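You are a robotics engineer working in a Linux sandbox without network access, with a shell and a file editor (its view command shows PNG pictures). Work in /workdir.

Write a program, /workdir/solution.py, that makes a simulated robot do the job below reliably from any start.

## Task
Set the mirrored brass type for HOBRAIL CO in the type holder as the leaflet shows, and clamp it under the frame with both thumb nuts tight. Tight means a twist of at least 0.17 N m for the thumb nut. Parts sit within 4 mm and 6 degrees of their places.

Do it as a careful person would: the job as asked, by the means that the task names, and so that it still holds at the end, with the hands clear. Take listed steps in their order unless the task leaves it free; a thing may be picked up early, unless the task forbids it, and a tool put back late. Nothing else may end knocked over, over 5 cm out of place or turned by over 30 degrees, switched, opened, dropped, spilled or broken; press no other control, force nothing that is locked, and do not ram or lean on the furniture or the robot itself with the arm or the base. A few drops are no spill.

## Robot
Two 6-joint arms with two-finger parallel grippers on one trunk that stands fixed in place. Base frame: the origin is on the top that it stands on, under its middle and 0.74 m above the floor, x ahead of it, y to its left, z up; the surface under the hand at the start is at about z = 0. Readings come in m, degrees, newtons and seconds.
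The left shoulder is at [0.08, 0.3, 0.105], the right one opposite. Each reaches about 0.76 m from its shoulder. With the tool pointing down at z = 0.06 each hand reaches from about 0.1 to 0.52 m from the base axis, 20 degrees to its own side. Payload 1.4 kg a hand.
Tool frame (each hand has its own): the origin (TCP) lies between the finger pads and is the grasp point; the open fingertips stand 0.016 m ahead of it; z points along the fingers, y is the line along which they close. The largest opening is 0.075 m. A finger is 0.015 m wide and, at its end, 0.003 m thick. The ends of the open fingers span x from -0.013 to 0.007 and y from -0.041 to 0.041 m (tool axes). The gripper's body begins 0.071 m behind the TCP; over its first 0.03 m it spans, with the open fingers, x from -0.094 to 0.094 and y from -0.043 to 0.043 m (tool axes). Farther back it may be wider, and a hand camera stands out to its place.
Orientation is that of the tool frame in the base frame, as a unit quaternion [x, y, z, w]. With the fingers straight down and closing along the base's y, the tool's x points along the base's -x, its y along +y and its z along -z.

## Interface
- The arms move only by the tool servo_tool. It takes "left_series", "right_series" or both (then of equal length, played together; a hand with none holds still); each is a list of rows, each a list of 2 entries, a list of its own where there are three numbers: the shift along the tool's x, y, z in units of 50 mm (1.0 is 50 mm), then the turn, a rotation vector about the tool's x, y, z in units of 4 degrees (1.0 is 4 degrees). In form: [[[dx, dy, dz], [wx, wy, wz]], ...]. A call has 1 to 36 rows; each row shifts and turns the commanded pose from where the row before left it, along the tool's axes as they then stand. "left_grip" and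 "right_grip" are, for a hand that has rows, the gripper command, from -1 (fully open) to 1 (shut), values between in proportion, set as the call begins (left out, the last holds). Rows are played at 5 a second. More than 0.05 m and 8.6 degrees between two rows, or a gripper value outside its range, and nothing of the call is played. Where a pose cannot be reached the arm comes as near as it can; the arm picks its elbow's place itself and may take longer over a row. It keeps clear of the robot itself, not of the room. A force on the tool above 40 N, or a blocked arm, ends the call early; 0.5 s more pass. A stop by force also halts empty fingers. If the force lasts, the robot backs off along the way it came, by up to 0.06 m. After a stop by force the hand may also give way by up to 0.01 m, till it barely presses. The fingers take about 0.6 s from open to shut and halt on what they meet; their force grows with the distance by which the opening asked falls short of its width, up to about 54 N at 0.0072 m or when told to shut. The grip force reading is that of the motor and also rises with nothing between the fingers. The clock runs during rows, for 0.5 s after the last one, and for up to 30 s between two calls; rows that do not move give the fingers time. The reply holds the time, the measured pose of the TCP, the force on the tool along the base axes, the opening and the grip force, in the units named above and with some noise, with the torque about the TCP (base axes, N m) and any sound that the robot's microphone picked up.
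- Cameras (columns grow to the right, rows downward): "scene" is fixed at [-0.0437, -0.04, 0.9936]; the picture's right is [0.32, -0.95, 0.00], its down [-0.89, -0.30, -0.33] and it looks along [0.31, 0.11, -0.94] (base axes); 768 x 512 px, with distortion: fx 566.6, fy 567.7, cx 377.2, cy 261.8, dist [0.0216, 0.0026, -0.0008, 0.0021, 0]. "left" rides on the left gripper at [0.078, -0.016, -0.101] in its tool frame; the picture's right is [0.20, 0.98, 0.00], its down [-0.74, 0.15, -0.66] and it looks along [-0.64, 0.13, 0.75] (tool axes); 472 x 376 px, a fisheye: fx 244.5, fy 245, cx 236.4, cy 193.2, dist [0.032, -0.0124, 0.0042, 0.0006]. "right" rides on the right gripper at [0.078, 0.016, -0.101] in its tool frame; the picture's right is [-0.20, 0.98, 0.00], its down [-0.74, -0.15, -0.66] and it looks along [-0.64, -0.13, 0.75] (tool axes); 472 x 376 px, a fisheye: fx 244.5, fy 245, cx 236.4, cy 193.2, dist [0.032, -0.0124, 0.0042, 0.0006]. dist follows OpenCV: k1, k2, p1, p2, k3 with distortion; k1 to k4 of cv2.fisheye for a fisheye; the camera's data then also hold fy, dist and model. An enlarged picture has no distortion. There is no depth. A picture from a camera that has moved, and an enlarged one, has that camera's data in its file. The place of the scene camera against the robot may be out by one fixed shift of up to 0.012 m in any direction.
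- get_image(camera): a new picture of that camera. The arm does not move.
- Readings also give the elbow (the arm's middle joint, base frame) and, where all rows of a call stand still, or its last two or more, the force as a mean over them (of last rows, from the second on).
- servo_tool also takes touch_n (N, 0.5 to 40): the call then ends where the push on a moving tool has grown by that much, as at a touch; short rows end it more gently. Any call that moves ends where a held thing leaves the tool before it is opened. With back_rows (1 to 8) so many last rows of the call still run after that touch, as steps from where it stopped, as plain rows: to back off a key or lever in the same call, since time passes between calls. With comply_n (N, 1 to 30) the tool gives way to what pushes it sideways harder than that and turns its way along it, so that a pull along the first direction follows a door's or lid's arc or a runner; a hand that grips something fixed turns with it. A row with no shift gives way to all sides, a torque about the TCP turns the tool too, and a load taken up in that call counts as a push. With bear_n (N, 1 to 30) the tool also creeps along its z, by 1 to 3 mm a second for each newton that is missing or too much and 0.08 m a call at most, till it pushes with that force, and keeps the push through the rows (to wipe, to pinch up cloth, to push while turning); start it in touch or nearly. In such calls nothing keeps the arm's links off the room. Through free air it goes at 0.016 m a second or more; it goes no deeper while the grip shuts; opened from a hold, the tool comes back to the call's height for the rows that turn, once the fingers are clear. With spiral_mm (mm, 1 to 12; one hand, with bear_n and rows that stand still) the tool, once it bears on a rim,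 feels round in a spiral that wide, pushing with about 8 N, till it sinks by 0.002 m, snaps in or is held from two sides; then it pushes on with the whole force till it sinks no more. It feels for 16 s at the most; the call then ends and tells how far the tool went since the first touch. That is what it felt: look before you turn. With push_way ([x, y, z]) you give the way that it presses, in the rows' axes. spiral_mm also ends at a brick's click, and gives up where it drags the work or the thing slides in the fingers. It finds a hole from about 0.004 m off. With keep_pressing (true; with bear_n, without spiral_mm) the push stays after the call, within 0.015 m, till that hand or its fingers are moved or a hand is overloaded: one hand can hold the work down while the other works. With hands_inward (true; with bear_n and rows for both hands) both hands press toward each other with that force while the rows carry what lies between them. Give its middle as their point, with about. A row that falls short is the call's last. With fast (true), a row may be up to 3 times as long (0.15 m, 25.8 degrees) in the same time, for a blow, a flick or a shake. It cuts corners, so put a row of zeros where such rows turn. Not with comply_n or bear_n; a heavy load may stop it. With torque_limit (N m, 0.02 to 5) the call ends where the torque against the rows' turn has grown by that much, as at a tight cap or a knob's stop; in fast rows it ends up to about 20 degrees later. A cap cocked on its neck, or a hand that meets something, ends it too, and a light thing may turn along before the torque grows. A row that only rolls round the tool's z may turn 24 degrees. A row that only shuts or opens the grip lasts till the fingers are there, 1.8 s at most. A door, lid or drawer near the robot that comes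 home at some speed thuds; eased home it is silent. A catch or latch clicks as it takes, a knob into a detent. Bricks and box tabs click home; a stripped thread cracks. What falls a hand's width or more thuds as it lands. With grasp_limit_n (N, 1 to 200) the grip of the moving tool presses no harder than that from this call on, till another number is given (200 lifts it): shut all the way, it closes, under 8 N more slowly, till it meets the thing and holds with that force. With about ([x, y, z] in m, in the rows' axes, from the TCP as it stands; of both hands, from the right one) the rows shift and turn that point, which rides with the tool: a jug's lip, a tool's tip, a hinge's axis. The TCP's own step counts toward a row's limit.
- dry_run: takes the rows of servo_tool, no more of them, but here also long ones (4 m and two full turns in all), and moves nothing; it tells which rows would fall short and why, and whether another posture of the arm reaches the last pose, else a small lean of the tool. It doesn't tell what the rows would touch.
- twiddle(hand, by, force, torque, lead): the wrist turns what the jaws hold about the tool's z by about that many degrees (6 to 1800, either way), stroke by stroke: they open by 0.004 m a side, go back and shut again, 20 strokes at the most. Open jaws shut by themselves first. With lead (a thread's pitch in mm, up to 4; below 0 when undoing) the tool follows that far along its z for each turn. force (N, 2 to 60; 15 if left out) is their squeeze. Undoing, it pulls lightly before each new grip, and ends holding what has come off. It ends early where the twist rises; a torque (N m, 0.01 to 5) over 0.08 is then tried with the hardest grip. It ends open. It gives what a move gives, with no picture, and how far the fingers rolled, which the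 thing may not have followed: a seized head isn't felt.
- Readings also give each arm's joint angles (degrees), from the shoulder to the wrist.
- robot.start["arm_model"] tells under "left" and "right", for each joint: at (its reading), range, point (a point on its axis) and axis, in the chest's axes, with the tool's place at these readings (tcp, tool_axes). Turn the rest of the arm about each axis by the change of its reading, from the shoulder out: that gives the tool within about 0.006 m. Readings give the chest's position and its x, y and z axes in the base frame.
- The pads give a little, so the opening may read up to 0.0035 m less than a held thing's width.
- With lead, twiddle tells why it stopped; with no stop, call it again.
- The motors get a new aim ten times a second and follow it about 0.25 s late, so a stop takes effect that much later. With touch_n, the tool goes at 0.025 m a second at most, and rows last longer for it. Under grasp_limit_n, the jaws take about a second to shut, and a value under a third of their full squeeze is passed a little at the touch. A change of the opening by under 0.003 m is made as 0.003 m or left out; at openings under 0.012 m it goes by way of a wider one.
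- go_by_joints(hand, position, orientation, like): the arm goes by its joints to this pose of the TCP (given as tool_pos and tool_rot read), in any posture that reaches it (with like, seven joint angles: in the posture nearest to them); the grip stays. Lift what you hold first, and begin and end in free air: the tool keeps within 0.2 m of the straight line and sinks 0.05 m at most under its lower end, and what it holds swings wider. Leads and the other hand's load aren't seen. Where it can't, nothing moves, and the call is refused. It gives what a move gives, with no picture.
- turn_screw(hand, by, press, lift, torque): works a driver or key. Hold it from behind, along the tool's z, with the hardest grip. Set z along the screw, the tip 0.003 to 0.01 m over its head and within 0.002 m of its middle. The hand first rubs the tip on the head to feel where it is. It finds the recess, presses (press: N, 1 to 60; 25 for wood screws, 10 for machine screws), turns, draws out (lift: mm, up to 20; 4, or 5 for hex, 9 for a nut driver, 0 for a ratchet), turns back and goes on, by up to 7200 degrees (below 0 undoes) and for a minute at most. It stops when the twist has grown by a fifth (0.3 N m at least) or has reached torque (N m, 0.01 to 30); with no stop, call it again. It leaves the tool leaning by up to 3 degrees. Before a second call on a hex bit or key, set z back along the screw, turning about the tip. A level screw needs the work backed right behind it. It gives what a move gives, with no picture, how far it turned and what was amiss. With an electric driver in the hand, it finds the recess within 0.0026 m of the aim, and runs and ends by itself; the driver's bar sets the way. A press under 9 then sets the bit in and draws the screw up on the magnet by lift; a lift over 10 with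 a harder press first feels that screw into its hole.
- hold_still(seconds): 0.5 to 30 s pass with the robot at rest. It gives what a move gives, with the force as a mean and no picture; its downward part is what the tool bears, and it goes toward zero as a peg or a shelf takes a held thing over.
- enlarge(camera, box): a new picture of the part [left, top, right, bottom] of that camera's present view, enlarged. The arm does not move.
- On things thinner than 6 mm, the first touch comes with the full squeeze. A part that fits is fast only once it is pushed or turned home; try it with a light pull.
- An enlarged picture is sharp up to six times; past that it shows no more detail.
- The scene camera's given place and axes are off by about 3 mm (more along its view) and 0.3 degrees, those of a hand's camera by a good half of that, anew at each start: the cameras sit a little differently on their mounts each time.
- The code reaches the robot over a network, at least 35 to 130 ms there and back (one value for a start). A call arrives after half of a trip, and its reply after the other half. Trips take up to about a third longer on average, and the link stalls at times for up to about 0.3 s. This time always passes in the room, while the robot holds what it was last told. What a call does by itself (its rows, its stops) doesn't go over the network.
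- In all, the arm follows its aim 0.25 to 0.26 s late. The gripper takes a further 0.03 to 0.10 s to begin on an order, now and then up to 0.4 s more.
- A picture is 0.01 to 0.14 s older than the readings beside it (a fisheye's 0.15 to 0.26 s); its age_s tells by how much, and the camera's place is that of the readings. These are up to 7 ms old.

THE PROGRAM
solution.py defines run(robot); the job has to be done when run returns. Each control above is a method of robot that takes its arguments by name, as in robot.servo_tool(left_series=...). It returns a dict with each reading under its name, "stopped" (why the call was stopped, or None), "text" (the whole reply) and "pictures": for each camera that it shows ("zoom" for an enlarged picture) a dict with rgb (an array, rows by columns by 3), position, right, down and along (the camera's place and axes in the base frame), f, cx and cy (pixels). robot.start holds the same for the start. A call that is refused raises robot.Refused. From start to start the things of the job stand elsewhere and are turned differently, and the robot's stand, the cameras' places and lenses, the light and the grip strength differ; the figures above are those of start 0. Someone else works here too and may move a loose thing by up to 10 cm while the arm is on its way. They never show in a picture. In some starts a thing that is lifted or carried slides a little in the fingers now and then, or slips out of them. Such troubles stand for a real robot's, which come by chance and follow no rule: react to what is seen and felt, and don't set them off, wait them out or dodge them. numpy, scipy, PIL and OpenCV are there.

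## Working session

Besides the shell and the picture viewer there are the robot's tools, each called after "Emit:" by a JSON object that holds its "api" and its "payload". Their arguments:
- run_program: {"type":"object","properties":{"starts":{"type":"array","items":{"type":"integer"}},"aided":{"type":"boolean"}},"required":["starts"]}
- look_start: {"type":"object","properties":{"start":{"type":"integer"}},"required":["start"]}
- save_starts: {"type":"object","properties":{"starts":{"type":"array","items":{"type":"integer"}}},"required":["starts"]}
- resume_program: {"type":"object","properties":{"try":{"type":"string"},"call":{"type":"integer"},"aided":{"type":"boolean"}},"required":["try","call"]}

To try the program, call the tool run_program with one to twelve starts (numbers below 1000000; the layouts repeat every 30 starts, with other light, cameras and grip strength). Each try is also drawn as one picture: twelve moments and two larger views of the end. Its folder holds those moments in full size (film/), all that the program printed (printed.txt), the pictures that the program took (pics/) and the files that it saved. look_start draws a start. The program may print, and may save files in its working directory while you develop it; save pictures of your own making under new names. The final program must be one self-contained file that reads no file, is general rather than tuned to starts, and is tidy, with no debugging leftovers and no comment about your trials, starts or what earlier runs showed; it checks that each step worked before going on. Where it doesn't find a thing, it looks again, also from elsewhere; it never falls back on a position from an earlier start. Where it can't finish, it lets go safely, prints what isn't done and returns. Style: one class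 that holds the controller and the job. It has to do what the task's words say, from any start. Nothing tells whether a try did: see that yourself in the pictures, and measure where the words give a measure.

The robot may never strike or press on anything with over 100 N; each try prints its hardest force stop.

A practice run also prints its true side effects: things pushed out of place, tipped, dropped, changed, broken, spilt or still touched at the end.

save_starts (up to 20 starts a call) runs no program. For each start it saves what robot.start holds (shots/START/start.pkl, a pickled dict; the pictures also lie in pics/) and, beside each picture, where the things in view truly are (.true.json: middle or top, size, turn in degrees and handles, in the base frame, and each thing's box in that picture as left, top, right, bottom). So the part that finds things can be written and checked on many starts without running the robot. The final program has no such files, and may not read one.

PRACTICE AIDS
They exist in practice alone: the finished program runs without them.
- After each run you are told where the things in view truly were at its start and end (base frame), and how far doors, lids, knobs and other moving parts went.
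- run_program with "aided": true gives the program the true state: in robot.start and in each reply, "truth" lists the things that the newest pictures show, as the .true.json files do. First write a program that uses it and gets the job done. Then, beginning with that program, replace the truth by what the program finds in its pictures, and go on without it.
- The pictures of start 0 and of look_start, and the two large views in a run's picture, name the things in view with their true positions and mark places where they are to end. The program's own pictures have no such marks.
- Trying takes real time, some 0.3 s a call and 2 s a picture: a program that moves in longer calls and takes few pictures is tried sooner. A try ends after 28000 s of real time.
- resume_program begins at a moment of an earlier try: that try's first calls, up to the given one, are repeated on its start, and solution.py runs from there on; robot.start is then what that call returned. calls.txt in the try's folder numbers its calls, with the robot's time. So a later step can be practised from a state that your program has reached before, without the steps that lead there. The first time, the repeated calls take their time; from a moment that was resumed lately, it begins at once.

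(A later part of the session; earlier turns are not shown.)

```bash
cd /workdir && cat src/c_vision.py
```

```text
    # ---- Pictures ----

    @staticmethod
    def camera_pose(picture):
        return pose(np.array(picture["position"]) * 1000, orthonormal([picture[key] for key in ("right", "down", "along")]))

    def frame_box(self, camera, points):
        """The part of a camera's view that holds the points, or None if they are out of sight."""
        lens = self.scene.lens if camera == "scene" else self.arms[camera].lens
        eye = self.camera_pose(lens) if camera == "scene" else self.tool(camera) @ self.arms[camera].mount
        local = carry(inverse(eye), points)
        radius = np.linalg.norm(local[:, :2], axis=1) + 1e-9
        angle = np.arctan2(radius, local[:, 2])
        reach = np.tan(np.minimum(angle, 1.4)) if camera == "scene" else angle * (1 + lens["dist"][0] * angle ** 2)
        pixels = local[:, :2] * (reach / radius * lens["f"])[:, None] + [lens["cx"], lens["cy"]]
        size = np.array(lens["rgb"].shape[1::-1])
        low, high = np.clip(pixels.min(0), 0, size), np.clip(pixels.max(0), 0, size)
        if (high - low).min() < 4:
            return None
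        half = np.minimum(np.maximum((high - low) / 2, size / 12), 135 if camera != "scene" else size / 2)
        middle = np.clip((low + high) / 2, half, size - half)
        return np.r_[middle - half, middle + half].clip(0).tolist()

    def shoot(self, camera, points):
        """An enlarged picture of the points, with the camera's corrected pose."""
        box = self.frame_box(camera, points)
        if box is None:
            return None
        picture = self.call("enlarge", camera=camera, box=box)["pictures"]["zoom"]
        view = Record(camera=camera, image=cv2.GaussianBlur(np.log(picture["rgb"].astype(np.float32) + 25), (0, 0), 0.6),
                      focal=picture["f"], centre=np.array([picture["cx"], picture["cy"]]), given=self.camera_pose(picture))
        self.register(view)
        return view

    def register(self, view):
        """Works out, from the present calibration, where a picture was taken and what blocks its view."""
        if view.camera == "scene":
            view.pose = pose([0, 0, self.scene.errors[0]]) @ view.given
            view.device, view.pivot, view.basis, view.hulls = self.scene, view.pose[:3, 3], np.eye(6)[:, 2:3], []
            view.jitter = np.diag([0.1, 0.1, 0.1, 0.05, 0.05, 0.01]) ** 2
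            view.blockers = [planes for hand in HANDS for planes in self.limbs(hand, self.joints(hand))]
            return
        hand = view.camera
        arm, tool = self.arms[hand], self.tool(hand)
        view.pose = tool @ pose(arm.mount_error) @ inverse(self.reading(hand)) @ view.given
        view.device, view.pivot, view.basis = arm, tool[:3, 3], self.corrected(hand, self.joints(hand))[1]
        view.jitter = np.diag([1.8, 1.8, 1.3, 0.4, 0.4, 0.4]) ** 2
        view.hulls = [carry(tool, hull) for hull in hand_hulls(self.opening(hand))]
        view.blockers = [solid(hull) - [0, 0, 0, 0.5] for hull in view.hulls]

    @staticmethod
    def project(view, points):
        """The pixels of points, and which of them lie in the picture."""
        local = (points - view.pose[:3, 3]) @ view.pose[:3, :3]
        pixels = local[..., :2] / np.maximum(local[..., 2:], 1) * view.focal + view.centre
        inside = (local[..., 2] > 20) & (pixels > 2).all(-1) & (pixels < np.array(view.image.shape[1::-1]) - 3).all(-1)
        return pixels, inside

    @staticmethod
    def sample(view, pixels):
        return cv2.remap(view.image, pixels.astype(np.float32), None, cv2.INTER_LINEAR, borderMode=cv2.BORDER_REPLICATE)

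    @staticmethod
    def facing(shape, eye):
        """Which of a shape's edge points show from an eye given in its own frame."""
        sight = eye - shape.points
        across = abs((sight * shape.normals).sum(-1)) <= 0.13 * np.linalg.norm(sight[..., :2], axis=-1)
        return across & ~hidden(shape.points, eye, shape.solids)

    def obstacles(self, *but):
        """The solids of all parts but the given ones."""
        return [planes for part in self.parts if all(part is not other for other in but)
                and (where := self.whereabouts(part)) is not None for planes in placed(part.shape.solids, where)]

    def assembly(self, part):
        """A part's shape, for the holder with all that is set in it, and the parts that make it up."""
        members = [other for other in self.parts if other.seat is not None and part is self.holder]
        return joined(part.shape, [(other.shape, other.seat) for other in members]), [part] + members

    def whereabouts(self, part):
        for hand, arm in self.arms.items():
            if arm.load is part:
                return self.tool(hand) @ inverse(arm.grasp)
        return part.pose if part.seat is None else self.holder.pose @ part.seat

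    # ---- Model fitting ----

    def edge_profiles(self, view, shape, where, shown, reach):
        """Looks for edges across each model edge: their offsets, strengths and change with the pose."""
        points = carry(where, shape.points[shown])
        pixels, inside = self.project(view, points)
        run = self.project(view, points + shape.runs[shown] @ where[:3, :3].T)[0] - pixels
        length = np.linalg.norm(run, axis=1, keepdims=True) + 1e-6
        along = run / length
        across = along @ [[0, 1], [-1, 0]]
        grid = (pixels[:, None, None] + across[:, None, None] * np.arange(-reach - 2, reach + 3)[:, None]
                + (along * length.clip(2, 20))[:, None, None] * np.linspace(-0.4, 0.4, 5)[:, None, None])
        profile = self.sample(view, grid.reshape(len(points), -1, 2)).reshape(len(points), 5, -1, 3).mean(1)
        slope = np.sqrt(((profile[:, 2:] - profile[:, :-2]) ** 2).mean(2))
        before, here, after = slope[:, :-2], slope[:, 1:-1], slope[:, 2:]
        offsets = np.arange(-reach, reach + 1) + np.clip((before - after) / np.minimum(before - 2 * here + after, -1e-6) / 2, -0.5, 0.5)
        strengths = ((here > before) & (here >= after) & inside[:, None]) * here ** 2 / (here ** 2 + 0.05 ** 2)
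        depth = np.maximum((points - view.pose[:3, 3]) @ view.pose[:3, 2], 1)[:, None]
        pull = np.c_[across * view.focal, -(across * (pixels - view.centre)).sum(1)] / depth @ view.pose[:3, :3].T
        return offsets, strengths, np.c_[pull, np.radians(np.cross(points - where[:3, 3], pull))]

    def fit(self, view, shape, guess, spread, occluders, start=None):
        """Fits a shape's pose to the picture's edges, given a guess with a covariance; None if it is out of sight."""
        where = guess if start is None else start
        prior, eye = np.linalg.inv(spread), view.pose[:3, 3]

        def showing():
            points = carry(where, shape.points)
            shown = self.facing(shape, carry(inverse(where), eye))
            total = shown.sum()
            shown &= self.project(view, points)[1]
            shown[shown] = ~hidden(points[shown], eye, occluders)
            return shown, shown.sum() / total

        shown, share = showing()
        if shown.sum() < 16:
            return None
        jacobian = self.edge_profiles(view, shape, where, shown, 1)[2]
        scale = np.sqrt((jacobian[:, :3] ** 2).sum(1).mean())
        search = spread if start is None else np.linalg.inv(prior + jacobian.T @ jacobian / len(jacobian) * 4 / scale ** 2)
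        blur = min(14, np.sqrt(np.einsum("ij,jk,ik", jacobian, search, jacobian) / len(jacobian)) / 1.5)
        while blur > 1:
            reach = int(blur * 5) + 3
            _, strengths, jacobian = self.edge_profiles(view, shape, where, shown, reach)
            reward = (0.7 * np.minimum(gaussian_filter1d(strengths, blur) * blur * 2.5, 1)
                      + 0.3 * gaussian_filter1d(maximum_filter1d(strengths, int(blur) + 1), blur / 2))
            reward[:, [0, -1]] = reward.mean()
            step, moved = np.zeros(6), difference(where, guess)
            for _ in range(5):
                trials = step + self.random.standard_normal((700, 6)) @ np.linalg.cholesky(search).T
                trials[0] = step
                cells = np.clip(np.rint(trials @ jacobian.T).astype(int) + reach, 0, 2 * reach)
                merit = 400 * reward[np.arange(len(reward)), cells].mean(1) - (((trials + moved) @ prior) * (trials + moved)).sum(1)
                best = trials[np.argsort(-merit)[:30]]
                step, search = best[:8].mean(0), 0.7 * np.cov(best.T) + 0.3 * search
            where = nudged(where, step)
            search = np.linalg.inv(prior + jacobian.T @ jacobian / len(jacobian) * 9 / blur ** 2)
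            blur /= 2.4
        shown, share = showing()
        if shown.sum() < 16:
            return None
        for width in np.array([2, 1.6, 1.3, 1.1, 1, 1, 1]) * max(0.8, scale / 4):
            offsets, strengths, jacobian = self.edge_profiles(view, shape, where, shown, int(3 * width) + 1)
            weights = strengths * np.exp(-0.5 * (offsets / width) ** 2)
            total = weights.sum(1)
            trust = total / (total + 0.15)
            gain = min(1, 60 / len(total)) / max(0.8, scale / 4) ** 2
            information = prior + gain * (jacobian.T * trust) @ jacobian
            pull = gain * (jacobian.T * trust) @ ((weights * offsets).sum(1) / (total + 1e-9))
            where = nudged(where, np.linalg.solve(information, pull - prior @ difference(where, guess)))
        moved = difference(where, guess)
        return Record(shape=shape, pose=where, guess=guess, spread=np.linalg.inv(information), prior=spread, share=share,
                      score=np.minimum(weights.max(1) * 1.2, 1).mean(), strain=np.sqrt(moved @ prior @ moved), shown=shown, view=view)

    def view_spread(self, view, where, place, turn):
        """How far a lying part may seem to be from its guess: by its own freedom and by the camera's errors."""
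        move = lever(where[:3, 3] - view.pivot)
        camera = view.basis @ view.device.spread @ view.basis.T + view.jitter
        return move @ camera @ move.T + np.diag([place, place, 0.4, 0.15, 0.15, turn]) ** 2

    def absorb(self, found):
        """Learns the camera's errors from a fit, and returns the part's pose as it then appears."""
        view, device = found.view, found.view.device
        gain = -device.spread @ (lever(found.guess[:3, 3] - view.pivot) @ view.basis).T @ np.linalg.inv(found.prior)
        device.errors = device.errors + gain @ difference(found.pose, found.guess)
        device.spread = device.spread - gain @ (found.prior - found.spread) @ gain.T
        relative = inverse(view.pose) @ found.pose
        self.register(view)
        return view.pose @ relative

    def glyph_match(self, view, shape, where, occluders):
        """How well the block's top shows its letter, from -1 to 1."""
        points = carry(where, shape.glyph.points)
        pixels, shown = self.project(view, points)
        shown &= ~hidden(points, view.pose[:3, 3], occluders)
        if shown.mean() < 0.5:
            return 0.0
        return np.nan_to_num(np.corrcoef(self.sample(view, pixels[None, shown])[0].mean(1), shape.glyph.ink[shown])[0, 1])

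    # ---- Search on a plane ----

    def edge_maps(self, view, centre, radius, cell):
        """Edge strength in eight directions, on a grid in the level plane through centre."""
        half = int(radius / cell)
        steps = np.arange(-2 * half, 2 * half + 1) * cell / 2
        points = np.dstack([*np.meshgrid(steps, steps), np.zeros((len(steps),) * 2)]) + centre
        pixels, inside = self.project(view, points)
        image = cv2.GaussianBlur(self.sample(view, pixels), (0, 0), 0.8)
        dx, dy = (cv2.Sobel(image, cv2.CV_32F, i, 1 - i, scale=0.25) for i in (1, 0))
        power, cos, sin = (dx * dx + dy * dy).mean(2) + 1e-9, (dx * dx - dy * dy).mean(2), 2 * (dx * dy).mean(2)
        ridge = (power / cv2.dilate(power, np.ones((3, 3)))) ** 2
        strength = inside * ridge * power / (power + 0.06 ** 2)
        layers = []
        for angle in np.arange(8) * np.pi / 4:
            match = np.maximum(0, (cos * float(np.cos(angle)) + sin * float(np.sin(angle))) / power) ** 2
            layers.append(cv2.GaussianBlur(cv2.dilate(strength * match, np.ones((3, 3))), (0, 0), 1.0)[::2, ::2])
        return Record(layers=np.array(layers), origin=centre - [half * cell, half * cell, 0], cell=cell, eye=view.pose[:3, 3])

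    @staticmethod
    def cast(maps, points):
        """The cells of the edge maps in which points appear."""
        rays = points - maps.eye
        scale = (maps.origin[2] - maps.eye[2]) / np.minimum(rays[..., 2:], -5)
        return (maps.eye + rays * scale - maps.origin)[..., :2] / maps.cell

    def blank(self, maps, corners, margin):
        """Wipes the edges of a known thing from the maps."""
        mask = np.zeros(maps.layers.shape[1:], np.uint8)
        hull = cv2.convexHull(np.int32(self.cast(maps, corners).clip(-2e4, 2e4)))
        cv2.polylines(cv2.fillConvexPoly(mask, hull, 1), [hull], True, 1, int(2 * margin / maps.cell) + 1)
        maps.layers[:, mask > 0] = 0

    def sweep(self, maps, shape, guess, yaws, radius, peaks=1):
        """Scores a part turned by each yaw and shifted about a guess; returns (score, pose) pairs, best first."""
        stride = max(1, len(shape.points) // 170)
        shape = Record(points=shape.points[::stride], runs=shape.runs[::stride], normals=shape.normals[::stride],
                       solids=shape.solids, corners=shape.corners)
        middle = carry(guess, shape.corners).mean(0)
        lying = np.array([pose(middle, [0, 0, yaw]) @ pose(-middle) @ guess for yaw in yaws])
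        turns, places = lying[:, :3, :3], lying[:, None, :3, 3]
        shown = self.facing(shape, (maps.eye - places) @ turns)
        cells, ends = (self.cast(maps, points @ turns.transpose(0, 2, 1) + places)
                       for points in (shape.points, shape.points + shape.runs))
        runs = ends - cells
        weights = (np.linalg.norm(runs, axis=-1).clip(0, 4 / maps.cell) * shown).astype(np.float32)
        bins = np.rint(np.arctan2(runs[..., 1], runs[..., 0]) * 8 / np.pi + 4).astype(int) % 8
        span = int(radius / maps.cell)
        windows = sliding_window_view(maps.layers, (2 * span + 1,) * 2, axis=(1, 2))
        cells = np.rint(cells).astype(int) - span
        shown &= ((cells >= 0) & (cells < windows.shape[1])).all(-1)
        results = []
        for i, use in enumerate(shown):
            scores = np.tensordot(weights[i, use], windows[bins[i, use], cells[i, use, 1], cells[i, use, 0]], 1)
            for _ in range(peaks):
                row, column = np.unravel_index(scores.argmax(), scores.shape)
                offset = np.array([column - span, row - span, 0]) * maps.cell
                results.append((scores[row, column] / weights[i].sum(), pose(offset) @ lying[i]))
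                scores[max(0, row - 20):row + 21, max(0, column - 20):column + 21] = 0
        return sorted(results, key=lambda result: -result[0])

    def locate(self, view, part, guess, place, turn):
        """Finds a lying part near a guess that is good to place (mm) and turn (degrees); None if it is not there."""
        shape, members = self.assembly(part)
        spread = self.view_spread(view, guess, place, turn)
        size = np.ptp(shape.corners[:, 0]) / 2
        cell = 1.0 if size < 30 else 2.0
        radius, swing = 2.5 * np.sqrt(spread[0, 0] + spread[1, 1]), 2.5 * np.sqrt(spread[5, 5])
        count = int(swing * size / cell / 100)
        maps = self.edge_maps(view, guess[:3, 3] + [0, 0, shape.plane], radius + size + 45, cell)
        starts = self.sweep(maps, shape, guess, np.linspace(-swing, swing, 2 * count + 3) * (count > 0), radius)
        occluders = view.blockers + self.obstacles(*members)
        fits = [self.fit(view, shape, guess, spread, occluders, start) for start in (None, starts[0][1], starts[1][1])]
        fits = [found for found in fits if found is not None]
        return max(fits, key=lambda found: found.score - 0.003 * found.strain ** 2, default=None)

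    # ---- Calibration ----

    def calibrate_mount(self, hand):
        """Finds where the camera sits against the open fingertips."""
        arm, pads = self.arms[hand], pad_shape(self.opening(hand))
        tool = self.tool(hand)
        view = self.shoot(hand, carry(tool, box_corners((-16, -46, 0), (12, 46, 22))))
        found = self.fit(view, pads, tool, spread_along(tool, [2, 2, 2, 0.01, 0.01, 0.01]), [])
        if found is None or found.score < 0.7:
            return False
        arm.mount_error = arm.mount_error - (inverse(tool) @ found.pose)[:3, 3]
        return True
```

```bash
cd /workdir && cat src/d_find.py
```

```text
    def calibrate_arm(self, hand):
        """Learns an arm's errors from varied views of the holder and the frame."""
        options = [(target, self.solve(hand, target)) for part in (self.frame, self.holder) for end in (-80, 0, 80)
                   for target in self.vantages(hand, carry(part.pose, [end, 0, 0]), (110, 130), 15)]
        visited, good = [self.joints(hand)], 0
        while options and good < 8 and len(visited) < 12:
            novelty = [min(np.linalg.norm((joints - other) * [2, 2, 2, 2, 2, 1]) for other in visited) for _, joints in options]
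            target, joints = options.pop(int(np.argmax(novelty) if good else np.argmin(novelty)))
            visited.append(joints)
            self.travel(hand, target, 110)
            for part in (self.frame, self.holder):
                view = self.shoot(hand, carry(part.pose, part.shape.corners * [1.1, 1.8, 1]))
                found = view and self.locate(view, part, part.pose, 1.5, 0.3)
                if found and found.share > 0.45 and found.score > 0.6 and found.strain < 6:
                    self.absorb(found)
                    good += 1
        return good >= 3

    def vantages(self, hand, point, heights, margin=6):
        """Tool poses from which the hand's camera has a clear view of a point."""
        for yaw, lean, height in itertools.product(range(-180, 180, 30), (0, 20), heights):
            target = pointing_down([0, 0, height], yaw, lean)
            eye = carry(target, self.arms[hand].mount[:3, 3])
            ahead = (eye[2] - point[2]) * np.tan(np.radians(lean * 0.6 + 12))
            target[:2, 3] = point[:2] - eye[:2] - rotation([0, 0, yaw])[:2, 0] * ahead
            if self.feasible(hand, target, 40, margin):
                yield target

    def nearest(self, hand, targets):
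        """The tool pose that takes the least turning of the joints; None if there is none."""
        return min(targets, key=lambda target: np.linalg.norm(self.solve(hand, target) - self.joints(hand)), default=None)

    # ---- The bench ----

    def parking(self, hand, bearing=60, radius=220):
        """A high tool pose at a bearing outward from the arm's base."""
        arm = self.arms[hand]
        place = arm.points[0] * [1, 1, 0] + rotation([0, 0, bearing * arm.side]) @ [radius, 0, 160]
        return pointing_down(place, bearing * arm.side, 22)

    def park(self, hand, target=None):
        target = self.parking(hand) if target is None else target
        if np.linalg.norm(difference(target, self.tool(hand))[:3]) > 30:
            self.travel(hand, target, 140)

    def make_way(self, hand):
        """Takes the other hand aside."""
        other = HANDS[1 - HANDS.index(hand)]
        place = self.tool(other)[:3, 3]
        if place[1] * self.arms[other].side < 450 or place[2] < 130:
            self.park(other)

    def unveil(self, points):
        """Takes both arms to where they hide the fewest of the points from the scene camera; tells which then show."""
        eye, shown = self.camera_pose(self.scene.lens)[:3, 3], np.ones(len(points), bool)
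        for hand in sorted(HANDS, key=lambda hand: abs(self.tool(hand)[1, 3])):
            options = [self.parking(hand, bearing, radius) for bearing in (60, 85, 110, 20, -20) for radius in (220, 340)]
            veils = [hidden(points, eye, self.limbs(hand, self.solve(hand, target))) for target in options]
            best = int(np.argmin([veil.sum() for veil in veils]))
            self.park(hand, options[best])
            shown &= ~veils[best]
        return shown

    def find_board(self):
        self.unveil(np.array(list(itertools.product(range(130, 460, 30), range(-200, 380, 30), [20.0]))))
        view = self.shoot("scene", box_corners((60, -520, 0), (560, 620, 0)))
        shape, middle = board_shape(), np.array([300.0, 0, BOARD_TOP])
        start = self.sweep(self.edge_maps(view, middle, 750, 4), shape, pose(middle), np.arange(70, 110, 0.7), 250)[0][1]
        found = self.fit(view, shape, start, self.view_spread(view, start, 6, 1), view.blockers)
        if found is not None and found.score > 0.3:
            self.board = self.levelled(found.pose, BOARD_TOP)
        return self.board is not None

    def find_long(self, part):
        """Finds the holder or the frame through the scene camera, with the arms at one place after another."""
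        grid = carry(self.board, list(itertools.product(range(-270, 271, 30), range(-120, 211, 30), [10])))
        for attempt in range(4):
            self.unveil(grid[self.random.random(len(grid)) < 0.2 ** attempt] if attempt < 2 else grid[attempt::97])
            view = self.shoot("scene", grid)
            fits = [found for raised in ((0,) if part is self.holder else (FRAME_REST, 0))
                    for found in self.long_fits(view, part, raised)]
            for rough in sorted(fits, key=lambda found: -found.score)[:3]:
                raised = rough.guess[2, 3] - BOARD_TOP
                guess = self.levelled(rough.pose, BOARD_TOP + raised)
                close = self.shoot("scene", carry(guess, part.shape.corners * [1.1, 1.5, 1]))
                found = close and self.locate(close, part, guess, 4, 0.5)
                if found and found.score > 0.55 and found.share > 0.55 and self.tells_apart(part, found):
                    part.pose, part.raised = self.levelled(self.absorb(found), BOARD_TOP + raised), raised
                    return True
        return False

    def long_fits(self, view, part, raised):
        """Rough fits of a long part at the likeliest places in a picture."""
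        shape, middle, starts = self.assembly(part)[0], self.board[:3, 3] + [0, 0, raised], []
        maps = self.edge_maps(view, middle + [0, 0, shape.plane], 460, 2.5)
        yaws = np.arange(0, 180, 1.5)
        for _, start in self.sweep(maps, shape, pose(middle), yaws, 300, 3):
            if len(starts) < 3 and all(np.linalg.norm(start[:3, 3] - other[:3, 3]) > 35 for other in starts):
                starts.append(start)
        fits = [self.fit(view, shape, start, self.view_spread(view, start, 5, 1.5), view.blockers) for start in starts]
        return [found for found in fits if found is not None]

    def tells_apart(self, part, found):
        """Whether a fit shows this long part and not its look-alike: the frame is the one with the bare board inside."""
        other = self.frame if part is self.holder else self.holder
        if other.pose is not None and other.seat is None and np.linalg.norm(other.pose[:2, 3] - found.pose[:2, 3]) < 40:
            return False
        view = found.view
        rival = self.fit(view, other.shape, found.pose, self.view_spread(view, found.pose, 5, 0.5) + np.diag([0, 0, 30, 0, 0, 0]),
                         view.blockers, pose([0, 0, part.shape.plane - other.shape.plane]) @ found.pose)
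        return other.seat is not None or rival is None or rival.score < found.score

    @staticmethod
    def levelled(where, height):
        """A long part's pose laid flat at a height, with its x axis toward the robot's left."""
        return pose([*where[:2, 3], height], [0, 0, heading(where[:3, 0]) % 180])

    def floor(self, point):
        """The height of the board or the table at a point."""
        on_board = (abs(carry(inverse(self.board), point)[:2]) < np.array(BOARD_SIZE) / 2).all()
        return BOARD_TOP if on_board else 0.0

    def surroundings(self):
        """The leaflet behind the board and the robot's own posts, as solids."""
        edge = -BOARD_SIZE[1] / 2 - 6
        leaflet = [(x, y, z) for x in (-600, 600) for y, z in ((edge, -20), (edge - 130, 300), (edge - 400, 300), (edge - 400, -20))]
        posts = [arm.points[0] * [1, 1, 0] for arm in self.arms.values()] + [np.zeros(3)]
        return [solid(carry(self.board, leaflet))] + [
            solid(np.vstack([circle(0, 42, z, 8) for z in (-20, 150)]) + post) for post in posts]

    def hand_points(self, hand, opening):
        """Points spread over the fingers, the body and the camera, in the tool frame."""
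        points = [box_corners(*(self.arms[hand].mount[:3, 3] + [[-14, -14, -24], [20, 14, 8]]))]
        for hull in hand_hulls(opening):
            first, second = np.triu_indices(len(hull), 1)
            points += [hull] + [hull[first] + (hull[second] - hull[first]) * share for share in (0.2, 0.5)]
        return np.vstack(points)

    def feasible(self, hand, target, opening, margin):
        """Whether the arm reaches a pose and keeps a margin to the surroundings there."""
        joints = self.solve(hand, target)
        if joints is None or self.slack(hand, joints) < 4:
            return False
        return clearance(carry(target, self.hand_points(hand, opening)), self.walls) > margin

    # ---- Loose parts ----

    def judge(self, found):
        """Rates a fit from 0 to about 1, by its edges, its colour and its letter."""
        shape, view = found.shape, found.view
        middle = shape.corners.mean(0)
        points = carry(found.pose, middle + (shape.points[found.shown] - middle) * 0.7)
        colours = self.sample(view, self.project(view, points)[0][None])[0]
        if shape.plane > 10 and ((colours[:, 0] - colours[:, 2] > 0.24).mean() > 0.25) != shape.brass:
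            return 0.0
        if shape.glyph is None or found.pose[2, 2] < 0.8:
            return found.score
        return 0.6 * found.score + 0.45 * self.glyph_match(view, shape, found.pose, view.blockers)

    def identify(self, view, maps, centre, kinds):
        """The part, out of (shape, rest) kinds, that best explains the edges near centre."""
        trials = []
        for shape, rest in kinds:
            yaws = np.arange(0, (shape.period or 1) if rest == 0 else 360, 7.5)
            for score, start in self.sweep(maps, shape, pose(centre) @ shape.rests[rest], yaws, 11)[:3]:
                if rest == 0 and shape.glyph is not None:
                    score = 0.8 * score + 0.15 * self.glyph_match(view, shape, start, [])
                trials.append((score, shape, start))
        trials.sort(key=lambda trial: -trial[0])
        occluders, fits = view.blockers + self.obstacles(*self.loose()), []
        for score, shape, start in trials[:8]:
            found = score > 0.2 and self.fit(view, shape, start, self.view_spread(view, start, 1.2, 4), occluders)
            if found and found.share > 0.6:
                found.merit = self.judge(found)
                fits.append(found)
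        return max(fits, key=lambda found: found.merit, default=None)

    def spot(self, view, centre, radius, kinds):
        """The small parts, not yet known, that a picture shows within a square around centre."""
        maps = self.edge_maps(view, np.r_[centre[:2], BOARD_TOP + 22], radius + 45, 1.0)
        for hull in view.hulls[:3]:
            self.blank(maps, hull, 3)
        for part in (self.holder, self.frame):
            if (where := self.whereabouts(part)) is not None:
                self.blank(maps, carry(where, part.shape.corners), 2)
        sums = np.array([cv2.blur(layer, (24, 24)) for layer in maps.layers])
        busy = np.minimum(sums[:4], sums[4:]).max(0)
        columns, rows = np.meshgrid(*[np.arange(len(busy))] * 2)
        ground = maps.origin + np.dstack([columns, rows, 0 * rows])
        busy[busy < maximum_filter(busy, 9)] = 0
        busy[(abs(ground - centre)[..., :2] > radius).any(-1) | (carry(inverse(self.board), ground)[..., 1] < -BOARD_SIZE[1] / 2)] = 0

        def strike(shape, where, reach):
            column, row = self.cast(maps, carry(where, shape.corners).mean(0))
            busy[np.hypot(rows - row, columns - column) < reach] = 0

        for part in self.loose():
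            if part.pose is not None:
                strike(part.shape, part.pose, 20)
        finds = []
        for _ in range(14):
            peak = np.unravel_index(busy.argmax(), busy.shape)
            if busy[peak] < 0.035:
                break
            floor = self.floor(ground[peak])
            middle = maps.eye + (ground[peak] - maps.eye) * (floor + 15 - maps.eye[2]) / (maps.origin[2] - maps.eye[2])
            veiled = hidden(middle[None], maps.eye, view.blockers)[0]
            found = not veiled and self.identify(view, maps, np.r_[middle[:2], floor], kinds)
            busy[np.hypot(rows - peak[0], columns - peak[1]) < 15] = 0
            if found and found.merit > (0.75 if found.shape.glyph is not None and found.pose[2, 2] > 0.8 else 0.62):
                finds.append(found)
                strike(found.shape, found.pose, 24)
        return finds

    def loose(self):
        return [part for part in self.blocks + self.nuts if part.seat is None]

    def tiles(self, size, margin):
        """The middles of squares that cover the board, and the table around it by a margin."""
        low, high = np.array(BOARD_SIZE) / -2 - [margin, 0], np.array(BOARD_SIZE) / 2 + margin
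        ranges = [np.linspace(a + size / 2, b - size / 2, int(np.ceil((b - a) / size))) for a, b in zip(low, high)]
        return carry(self.board, list(itertools.product(*ranges, [0])))

    def outlooks(self):
        """Yields sets of (view, centre, radius): of the scene camera with the arms here and there, then of the hands."""
        unseen = self.tiles(30, 70)
        for _ in range(3):
            shown = self.unveil(unseen + [0, 0, 12])
            centres = [centre for centre in self.tiles(200, 70) if (abs(unseen[shown] - centre).max(1) < 100).any()]
            views = [(self.shoot("scene", centre + box_corners((-115, -115, 0), (115, 115, 20))), centre, 108) for centre in centres]
            yield [entry for entry in views if entry[0] is not None]
            unseen = unseen[~shown]
            if not len(unseen):
                break
        for hand in HANDS:
            self.make_way(hand)
            self.grip(hand, 75)
            for centre in self.tiles(130, 70):
                target = centre[1] * self.arms[hand].side > -65 and self.nearest(hand, self.vantages(hand, centre, (120,), 12))
                if isinstance(target, np.ndarray):
                    self.travel(hand, target, 120)
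                    view = self.shoot(hand, centre + box_corners((-85, -85, 0), (85, 85, 25)))
                    yield [(view, centre, 75)] if view else []

    def search(self, part):
        """Looks for a part from ever more viewpoints, and notes the other loose parts that show on the way."""
        if part is self.holder or part is self.frame:
            return self.find_long(part)
        for views in self.outlooks():
            for lying in (False, True):
                shapes = {other.shape.name: other.shape for other in self.loose() if other.pose is None or not lying}
                kinds = [(shape, rest) for shape in shapes.values()
                         for rest in (range(1, len(shape.rests) - 2 * (shape.period == 180)) if lying else [0])]
                finds = [found for view in views for found in self.spot(*view, kinds)]
                for found in sorted(finds, key=lambda found: -found.merit):
                    self.assign(found)
                if part.pose is not None:
                    return True
        return False

    def assign(self, found):
        """Gives a find to a part of its kind, unless its place is taken or has proved empty."""
        twins = [part for part in self.loose() if part.shape is found.shape]
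        where, doubtful = self.settled(twins[0], found.pose), found.merit < 0.85
        taken = [carry(part.pose, part.shape.corners).mean(0) for part in self.loose() if part.pose is not None]
        taken += [place for name, place in self.mirages if name == found.shape.name and doubtful and found.view.camera == "scene"]
        if any(np.linalg.norm(carry(where, found.shape.corners).mean(0) - place) < 12 for place in taken):
            return
        for part in twins:
            if part.pose is None or (len(twins) == 1 and not doubtful and where[2, 2] > 0.9):
                part.pose = where
                return
```

```bash
cd /workdir && cat src/e_plan.py src/f_job.py
```

```text
    # ---- Planning ----

    def effort(self, hand, target, opening, obstacles):
        """How awkward a tool pose is among the obstacles; None if it can't be taken."""
        joints = self.solve(hand, target)
        above = None if joints is None else self.solve(hand, pose([0, 0, 42]) @ target)
        if above is None:
            return None
        slack = min(self.slack(hand, joints), self.slack(hand, above) + 3)
        points = carry(target, self.hand_points(hand, opening))
        local = carry(inverse(self.board), points)
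        ground = (points[:, 2] - BOARD_TOP * (abs(local[:, :2]) < np.array(BOARD_SIZE) / 2 + 3).all(1)).min()
        low = points[points[:, 2] < 60]
        room = min(clearance(points, self.walls) - 5, clearance(low, obstacles) if len(low) else np.inf, ground + 1)
        if slack < 5 or room < 2:
            return None
        lean = np.degrees(np.arccos(min(1, -target[2, 2])))
        return (lean / 25) ** 2 + 6 / slack + 2 / room

    def holds(self, part, where, final=False):
        """The effort of each (hand, grasp number) that can hold a part at a pose; final ones can set it in the holder."""
        obstacles, efforts = [] if final else self.obstacles(part), {}
        for number, grasp in enumerate(part.shape.grasps):
            target = where @ grasp.pose
            if target[2, 2] < -0.6 and abs(target[2, 1]) < 0.16 and (grasp.final or not final):
                for hand in HANDS:
                    effort = self.effort(hand, target, grasp.width + 14, obstacles)
                    if effort is not None:
                        efforts[hand, number] = effort
        return efforts

    def free_spots(self, part):
        """A few clear places on the board: near each arm and between the two."""
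        grid = carry(self.board, list(itertools.product(range(-390, 391, 15), range(-100, 136, 15), [0])))
        others = self.obstacles(part)
        room = np.min([((grid + [0, 0, 9]) @ planes[:, :3].T + planes[:, 3]).max(1) for planes in others + self.rests], axis=0)
        reach = np.array([np.linalg.norm(grid[:, :2] - arm.points[0, :2], axis=1) for arm in self.arms.values()])
        crowding = 8 * np.maximum(0, 55 - room) + 1e4 * (room < 30)
        spots = []
        for strain in (abs(reach - 270).max(0), abs(reach - 270).max(0), abs(reach[0] - 260), abs(reach[1] - 260)):
            spots.append(grid[np.argmin(strain + crowding)])
            crowding = crowding + 1e4 * (np.linalg.norm(grid - spots[-1], axis=1) < 60)
        return spots

    def plan(self, part, seat):
        """The first move on the easiest way to a seat: its hand, its grasp and where to put the part down, if at all."""
        goals = self.holds(part, self.holder.pose @ seat, final=True)
        twins = [part.pose @ pose(turn=[0, 0, yaw]) for yaw in range(0, 360, part.shape.period or 30)]
        starts = [(where, self.holds(part, where)) for where in twins]

        def link(first, second):
            return min(((first[key] + second[key], key) for key in first if key in second), default=(np.inf, None))

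        def best_of(stops):
            moves = [(cost + effort, key, where, stop) for stop, efforts, cost in stops for where, here in starts
                     for effort, key in [link(here, efforts)]]
            return min(moves, key=lambda move: move[0])

        best = best_of([(None, goals, 0)])
        for rests in (part.shape.rests[:1], part.shape.rests):
            if best[0] < (3.5 if len(rests) == 1 and part is not self.frame else np.inf):
                break
            stops = [pose(spot, [0, 0, yaw]) @ rest for spot in self.free_spots(part) for rest in rests for yaw in range(0, 360, 30)]
            holds = [self.holds(part, stop) for stop in stops]
            costs = [2 + link(efforts, goals)[0] for efforts in holds]
            for _ in range(2):
                costs = [min(cost, min(2 + link(efforts, other)[0] + onward for other, onward in zip(holds, costs)))
                         for efforts, cost in zip(holds, costs)]
            best = min(best, best_of(list(zip(stops, holds, costs))), key=lambda move: move[0])
        cost, key, where, stop = best
        if cost == np.inf:
            return None
        part.pose = where
        return Record(hand=key[0], grasp=part.shape.grasps[key[1]], stop=stop)

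    # ---- Picking and carrying ----

    def around(self, hand, part, where, margin):
        """The points that a picture of a part should hold; of a long one, the stretch from the camera to past the fingers."""
        if part is not self.holder and part is not self.frame:
            return carry(where, box_corners(part.shape.corners.min(0) - margin, part.shape.corners.max(0) + margin))
        tool = self.tool(hand)
        eye, tip = carry(tool, [self.arms[hand].mount[:3, 3], TIP])
        ahead = rotation([0, 0, heading(-tool[:3, 0])])
        ends = np.array([eye - ahead[:, 0] * 15, tip + ahead[:, 0] * (margin + 35)])
        ends[:, 2] = where[2, 3] + part.shape.plane
        return np.vstack([ends + ahead[:, 1] * side for side in (-36, 36)])

    def look_at(self, hand, part, place, turn):
        """The pose of a lying part as this hand's camera sees it now; None if it is not where it was."""
        view = self.shoot(hand, self.around(hand, part, part.pose, 20))
        found = view and self.locate(view, part, part.pose, place, turn)
        if not found or found.share < 0.25 or found.strain > 7 or self.judge(found) < 0.6:
            return None
        seen = self.absorb(found)
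        part.pose = self.settled(part, seen)
        return seen

    def settled(self, part, seen):
        """The pose in which a part seen so must lie on the floor under it."""
        rest = max(part.shape.rests, key=lambda rest: rest[2, :3] @ seen[2, :3])
        if part.shape.period == 0:
            seen = seen @ pose(turn=[0, 0, (heading(seen[2]) - heading(rest[2])) * (abs(rest[2, 2]) < 0.5)])
        middle = carry(seen, part.shape.corners).mean(0)
        flat = pose([0, 0, self.floor(middle) + part.raised], [0, 0, heading((seen @ inverse(rest))[:3, 0])]) @ rest
        flat[:2, 3] += (middle - carry(flat, part.shape.corners).mean(0))[:2]
        return flat

    def pick(self, hand, part, grasp):
        """Takes a part, aiming by the hand's camera on the way down; tells whether it is held."""
        arm = self.arms[hand]
        self.grip(hand, grasp.width + 14)
        self.travel(hand, pose([0, 0, 45]) @ part.pose @ grasp.pose)
        for height, place, turn in ((18, 4, 4), (1, 2, 2)):
            for _ in range(3):
                seen = self.look_at(hand, part, place, turn)
                if seen is None:
                    return False
                target = pose([0, 0, height]) @ seen @ grasp.pose
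                if height > 1 or np.linalg.norm(difference(target, self.tool(hand))[:2]) < 2.5:
                    break
                self.move(hand, pose([0, 0, 17]) @ target)
            self.move(hand, target, step=8)
        for attempt in range(5):
            seen = self.look_at(hand, part, 2, 2)
            if seen is None or attempt == 4 or (abs(difference(seen @ grasp.pose, self.tool(hand))[:3]) < [1.3, 1.3, 1]).all():
                break
            self.move(hand, seen @ grasp.pose)
        before = inverse(part.pose if seen is None else seen) @ self.tool(hand)
        self.grip(hand, 0, grasp_limit_n=200 if part is self.frame else 30)
        self.play(hand, [STILL] * 2)
        if abs(self.opening(hand) + 0.6 - grasp.width) > 2:
            return False
        arm.load, arm.grasp, part.raised = part, self.squared(before, grasp), 0.0
        self.shift(hand, [0, 0, 45], step=10)
        return self.check_load(hand)

    @staticmethod
    def squared(actual, grasp):
        """The grasp once the closing pads have centred the part and turned it flat against them."""
        error = difference(inverse(actual), inverse(grasp.pose))
        return inverse(nudged(inverse(grasp.pose), error * [1, 0, 1, 0, 1, 0]))

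    def check_load(self, hand):
        """Measures how the held part sits in the fingers; tells whether it is still there."""
        arm, tool = self.arms[hand], self.tool(hand)
        part, guess = arm.load, tool @ inverse(arm.grasp)
        if self.opening(hand) < 6:
            return False
        view = self.shoot(hand, self.around(hand, part, guess, 12))
        fits = [self.fit(view, part.shape, guess, spread_along(pose(turn=tool[:3, :3]), [slide, 0.8, slide, 0.5, tilt, 0.5]), view.blockers)
                for slide, tilt in ((1.5, 3), (4, 8))]
        found = max((found for found in fits if found), key=lambda found: found.score, default=None)
        if found is None or found.score < 0.5:
            return False
        arm.grasp = inverse(found.pose) @ tool
        return True

    def release(self, hand, width):
        """Opens the fingers a little and lifts them clear."""
        self.grip(hand, width + 9)
        self.arms[hand].load = None
        self.shift(hand, [0, 0, 40], step=10)

    def put_down(self, hand, where):
        """Sets the held part down at a free place; tells whether it is then seen there."""
        arm = self.arms[hand]
        part, width = arm.load, self.opening(hand)
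        self.travel(hand, pose([0, 0, 40]) @ where @ arm.grasp)
        self.check_load(hand)
        self.move(hand, pose([0, 0, 7]) @ where @ arm.grasp, step=10)
        self.move(hand, pose([0, 0, -3]) @ where @ arm.grasp, step=3)
        part.pose = self.settled(part, self.tool(hand) @ inverse(arm.grasp))
        self.release(hand, width)
        return self.look_at(hand, part, 3, 4) is not None

    def give_up(self, hand, part):
        """Frees the hand of a part, and forgets where the part is unless it was seen put down."""
        arm = self.arms[hand]
        if arm.load is part and self.opening(hand) > 6:
            lying = self.settled(part, self.tool(hand) @ inverse(arm.grasp))
            middle = carry(lying, part.shape.corners).mean(0) * [1, 1, 0] + [0, 0, self.floor(lying[:3, 3])]
            stops = [pose(spot, [0, 0, yaw]) @ pose(-middle) @ lying for spot in self.free_spots(part) for yaw in range(0, 360, 30)]
            efforts = [self.effort(hand, stop @ arm.grasp, 40, self.obstacles(part)) for stop in stops]
            if self.put_down(hand, stops[int(np.argmin([np.inf if effort is None else effort for effort in efforts]))]):
                return
        else:
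            self.mirages.append((part.shape.name, carry(part.pose, part.shape.corners).mean(0)))
            self.release(hand, part.shape.width + 5)
        part.pose = None

    def fetch(self, part, seat):
        """Gets a part into a hand that can take it to its seat, by way of free places if need be; returns that hand."""
        for _ in range(10):
            move = (part.pose is not None or self.search(part)) and self.plan(part, seat)
            if not move:
                return None
            self.make_way(move.hand)
            if not self.pick(move.hand, part, move.grasp):
                self.give_up(move.hand, part)
            elif move.stop is None:
                return move.hand
            elif not self.put_down(move.hand, move.stop):
                part.pose = None
        return None

    # ---- Working in the holder ----

    def see_holder(self, hand, margin=10, learn=False):
        """A fit of the holder with what is set in it, through this hand's camera; None if it is not where it was."""
        holder = self.holder
        shape, members = self.assembly(holder)
        view = self.shoot(hand, self.around(hand, holder, holder.pose, margin))
        found = view and self.fit(view, shape, holder.pose, self.view_spread(view, holder.pose, 1 + learn, 0.3),
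                                  view.blockers + self.obstacles(*members))
        if not found or found.score < 0.55 or found.strain > 7:
            return None
        if learn:
            found.pose = self.absorb(found)
            holder.pose = self.levelled(found.pose, BOARD_TOP)
        return found

    def held_in(self, hand, frame):
        """The pose of the held part in another pose's frame."""
        return inverse(frame) @ self.tool(hand) @ inverse(self.arms[hand].grasp)

    def align(self, hand, goal, tolerance, tries=5):
        """Brings the held part to a pose in the holder's frame; returns the holder's pose as last seen."""
        for attempt in range(tries):
            found = self.opening(hand) > 6 and self.see_holder(hand)
            if not found:
                return None
            if attempt == tries - 1 or (abs(difference(goal, self.held_in(hand, found.pose))) < tolerance).all():
                return found.pose
            self.move(hand, found.pose @ goal @ self.arms[hand].grasp, step=8)

    def lead(self, hand, holder, *goals, **options):
        """Leads the held part through poses in the holder's frame; returns its pose there as then seen."""
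        self.move(hand, *[holder @ goal @ self.arms[hand].grasp for goal in goals], step=2.5, **options)
        found = self.opening(hand) > 6 and self.see_holder(hand)
        return self.held_in(hand, found.pose) if found else None

    def line_end(self):
        """Where the set line ends, and where it would end without gaps."""
        done = [block for block in self.blocks if block.seat is not None]
        packed = sum(block.shape.width for block in done) - SLOT_SIZE[0] / 2
        return max(packed, done[-1].seat[0, 3] + done[-1].shape.width / 2) if done else packed, packed

    @staticmethod
    def in_slot(x, y=0.0, z=SLOT_FLOOR, roll=0.0, pitch=0.0):
        """A block's pose in the holder's frame."""
        return pose([x, y, z], rotation([roll, pitch, 0]) @ rotation([0, 0, 180]))

    def set_block(self, hand, block, attempt):
        """Tips the held block into the slot, one edge first, and slides it against the line."""
        arm, half, rim, at = self.arms[hand], block.shape.width / 2, HOLDER_SIZE[2], self.in_slot
        end, packed = self.line_end()
        home, tight = packed + half, SLOT_SIZE[0] / 2 - end - 2 * half < 14
        start = end + half + (5 if tight else 8)
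        entry = home - 5 if tight else start

        def ease(side):
            joints = self.solve(hand, self.holder.pose @ at(home, 0, 40, 12 * side) @ arm.grasp)
            return -1 if joints is None else min(self.slack(hand, joints), 7)

        side = max((1, -1) if attempt % 2 else (-1, 1), key=ease)
        roll, offset, pitch = 12 * side, 3 * side, 2 * tight
        self.travel(hand, self.holder.pose @ at(start, offset, 60, roll) @ arm.grasp)
        if not self.check_load(hand) or not self.see_holder(hand, 60, learn=True):
            return False
        if not 11 < carry(arm.grasp, TIP)[2] < 21 or arm.grasp[2, 2] > -0.75:
            return False
        self.move(hand, self.holder.pose @ at(start, offset, 44, roll) @ arm.grasp, step=8)
        holder = self.align(hand, at(start, offset, 43, roll), [2.5, 2.5, 4, 2, 2, 1.5])
        holder = holder if holder is None else self.align(hand, at(start, offset, 29, roll), [2, 1.3, 1.5, 2, 2, 1])
        if holder is None:
            return False
        now = self.lead(hand, holder, at(entry, offset, 28.5, roll, pitch), at(entry, offset, rim - 0.5, roll, pitch),
                        at(entry, -9 * side, rim - 1.5, roll, pitch), at(entry, -5 * side, rim - 5, 0, 3), at(entry, 0, rim - 5.5, 0, 3))
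        if now is not None and now[2, 3] < rim - 0.5 and abs(now[1, 3]) < 1.8:
            for push in (10, 15, 20):
                now = self.lead(hand, holder, at(home - push, 0, rim - 5.5, 0, 3), onward=True)
                if now is None or now[0, 3] < home + 1.5:
                    break
            now = self.lead(hand, holder, at(home - push + 2, 0, SLOT_FLOOR - 6, 0, 3),
                            at(home - push + 7, 0, SLOT_FLOOR - 2, 0, 2), onward=True)
        if now is None or now[2, 3] > SLOT_FLOOR + 3.5 or abs(now[1, 3]) > 1.8 or now[0, 3] > end + half + 5:
            self.move(hand, holder @ at(start, 0, 45) @ arm.grasp, step=5, onward=True)
            return False
        block.seat = at(home)
        self.line_up()
        self.release(hand, HEAD_DEPTH)
        return True

    def line_up(self):
        """Works out the seats of the set blocks from their widths and the gaps before them."""
        end = 0.2 - SLOT_SIZE[0] / 2
        for block in self.blocks:
            if block.seat is not None:
                block.seat[0, 3] = end + block.gap + block.shape.width / 2
                end += block.gap + block.shape.width + 0.04

    def measure_line(self, hand):
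        """Measures how the set blocks stand, as far as they show from where the hand is; returns those that do."""
        seen, measured, end = self.see_holder(hand, 130, learn=True), [], -SLOT_SIZE[0] / 2
        for block in self.blocks:
            if not seen or block.seat is None:
                break
            guess, view, half = seen.pose @ block.seat, seen.view, block.shape.width / 2
            found = self.fit(view, block.shape, guess, spread_along(guess, [2, 0.6, 0.2, 0.2, 0.2, 1.5]),
                             view.blockers + self.obstacles(block))
            if not found or found.share < 0.25 or self.judge(found) < 0.55:
                end = None
                continue
            where = inverse(seen.pose) @ found.pose
            block.seat = pose([*where[:2, 3], SLOT_FLOOR], [0, 0, heading(where[:3, 0])])
            if end is not None:
                gap = where[0, 3] - half - end
                block.gap = gap if gap > (1 if measured else 1.8) else 0.0
            end = where[0, 3] + half
            measured.append(block)
        self.line_up()
        return measured

    def choose(self, part):
        """Of like loose parts, gives this one the place that is farthest to the right."""
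        twins = [other for other in self.loose() if other.shape is part.shape]
        for other, where in zip(twins, sorted((other.pose for other in twins), key=lambda where: np.inf if where is None else where[1, 3])):
            other.pose = where

    def add_block(self, block):
        self.choose(block)
        for attempt in range(4):
            hand = self.fetch(block, self.in_slot(self.line_end()[0] + block.shape.width / 2 + 2, 0, SLOT_FLOOR + 4))
            if hand is None:
                return False
            if self.set_block(hand, block, attempt) or (self.opening(hand) > 6 and self.set_block(hand, block, attempt + 1)):
                self.move(hand, pose([0, 0, 40]) @ self.tool(hand), **{hand + "_grip": -1})
                self.measure_line(hand)
                return True
            self.give_up(hand, block)
        return False

    def prepare(self):
        """Finds the board, the holder and the frame, and calibrates both arms on them."""
        if not self.find_board():
            return False
        self.walls = self.surroundings()
        if not self.find_long(self.holder) or not self.find_long(self.frame):
            return False
        self.rests = placed(self.frame.shape.solids, pose([0, 0, -self.frame.raised + 4]) @ self.frame.pose)
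        if not self.search(self.blocks[0]):
            return False
        for hand in HANDS:
            self.make_way(hand)
            self.travel(hand, pointing_down([280, 250 * self.arms[hand].side, 120], 0), 120)
            self.calibrate_mount(hand)
            self.grip(hand, 30)
            self.calibrate_arm(hand)
        return True
```

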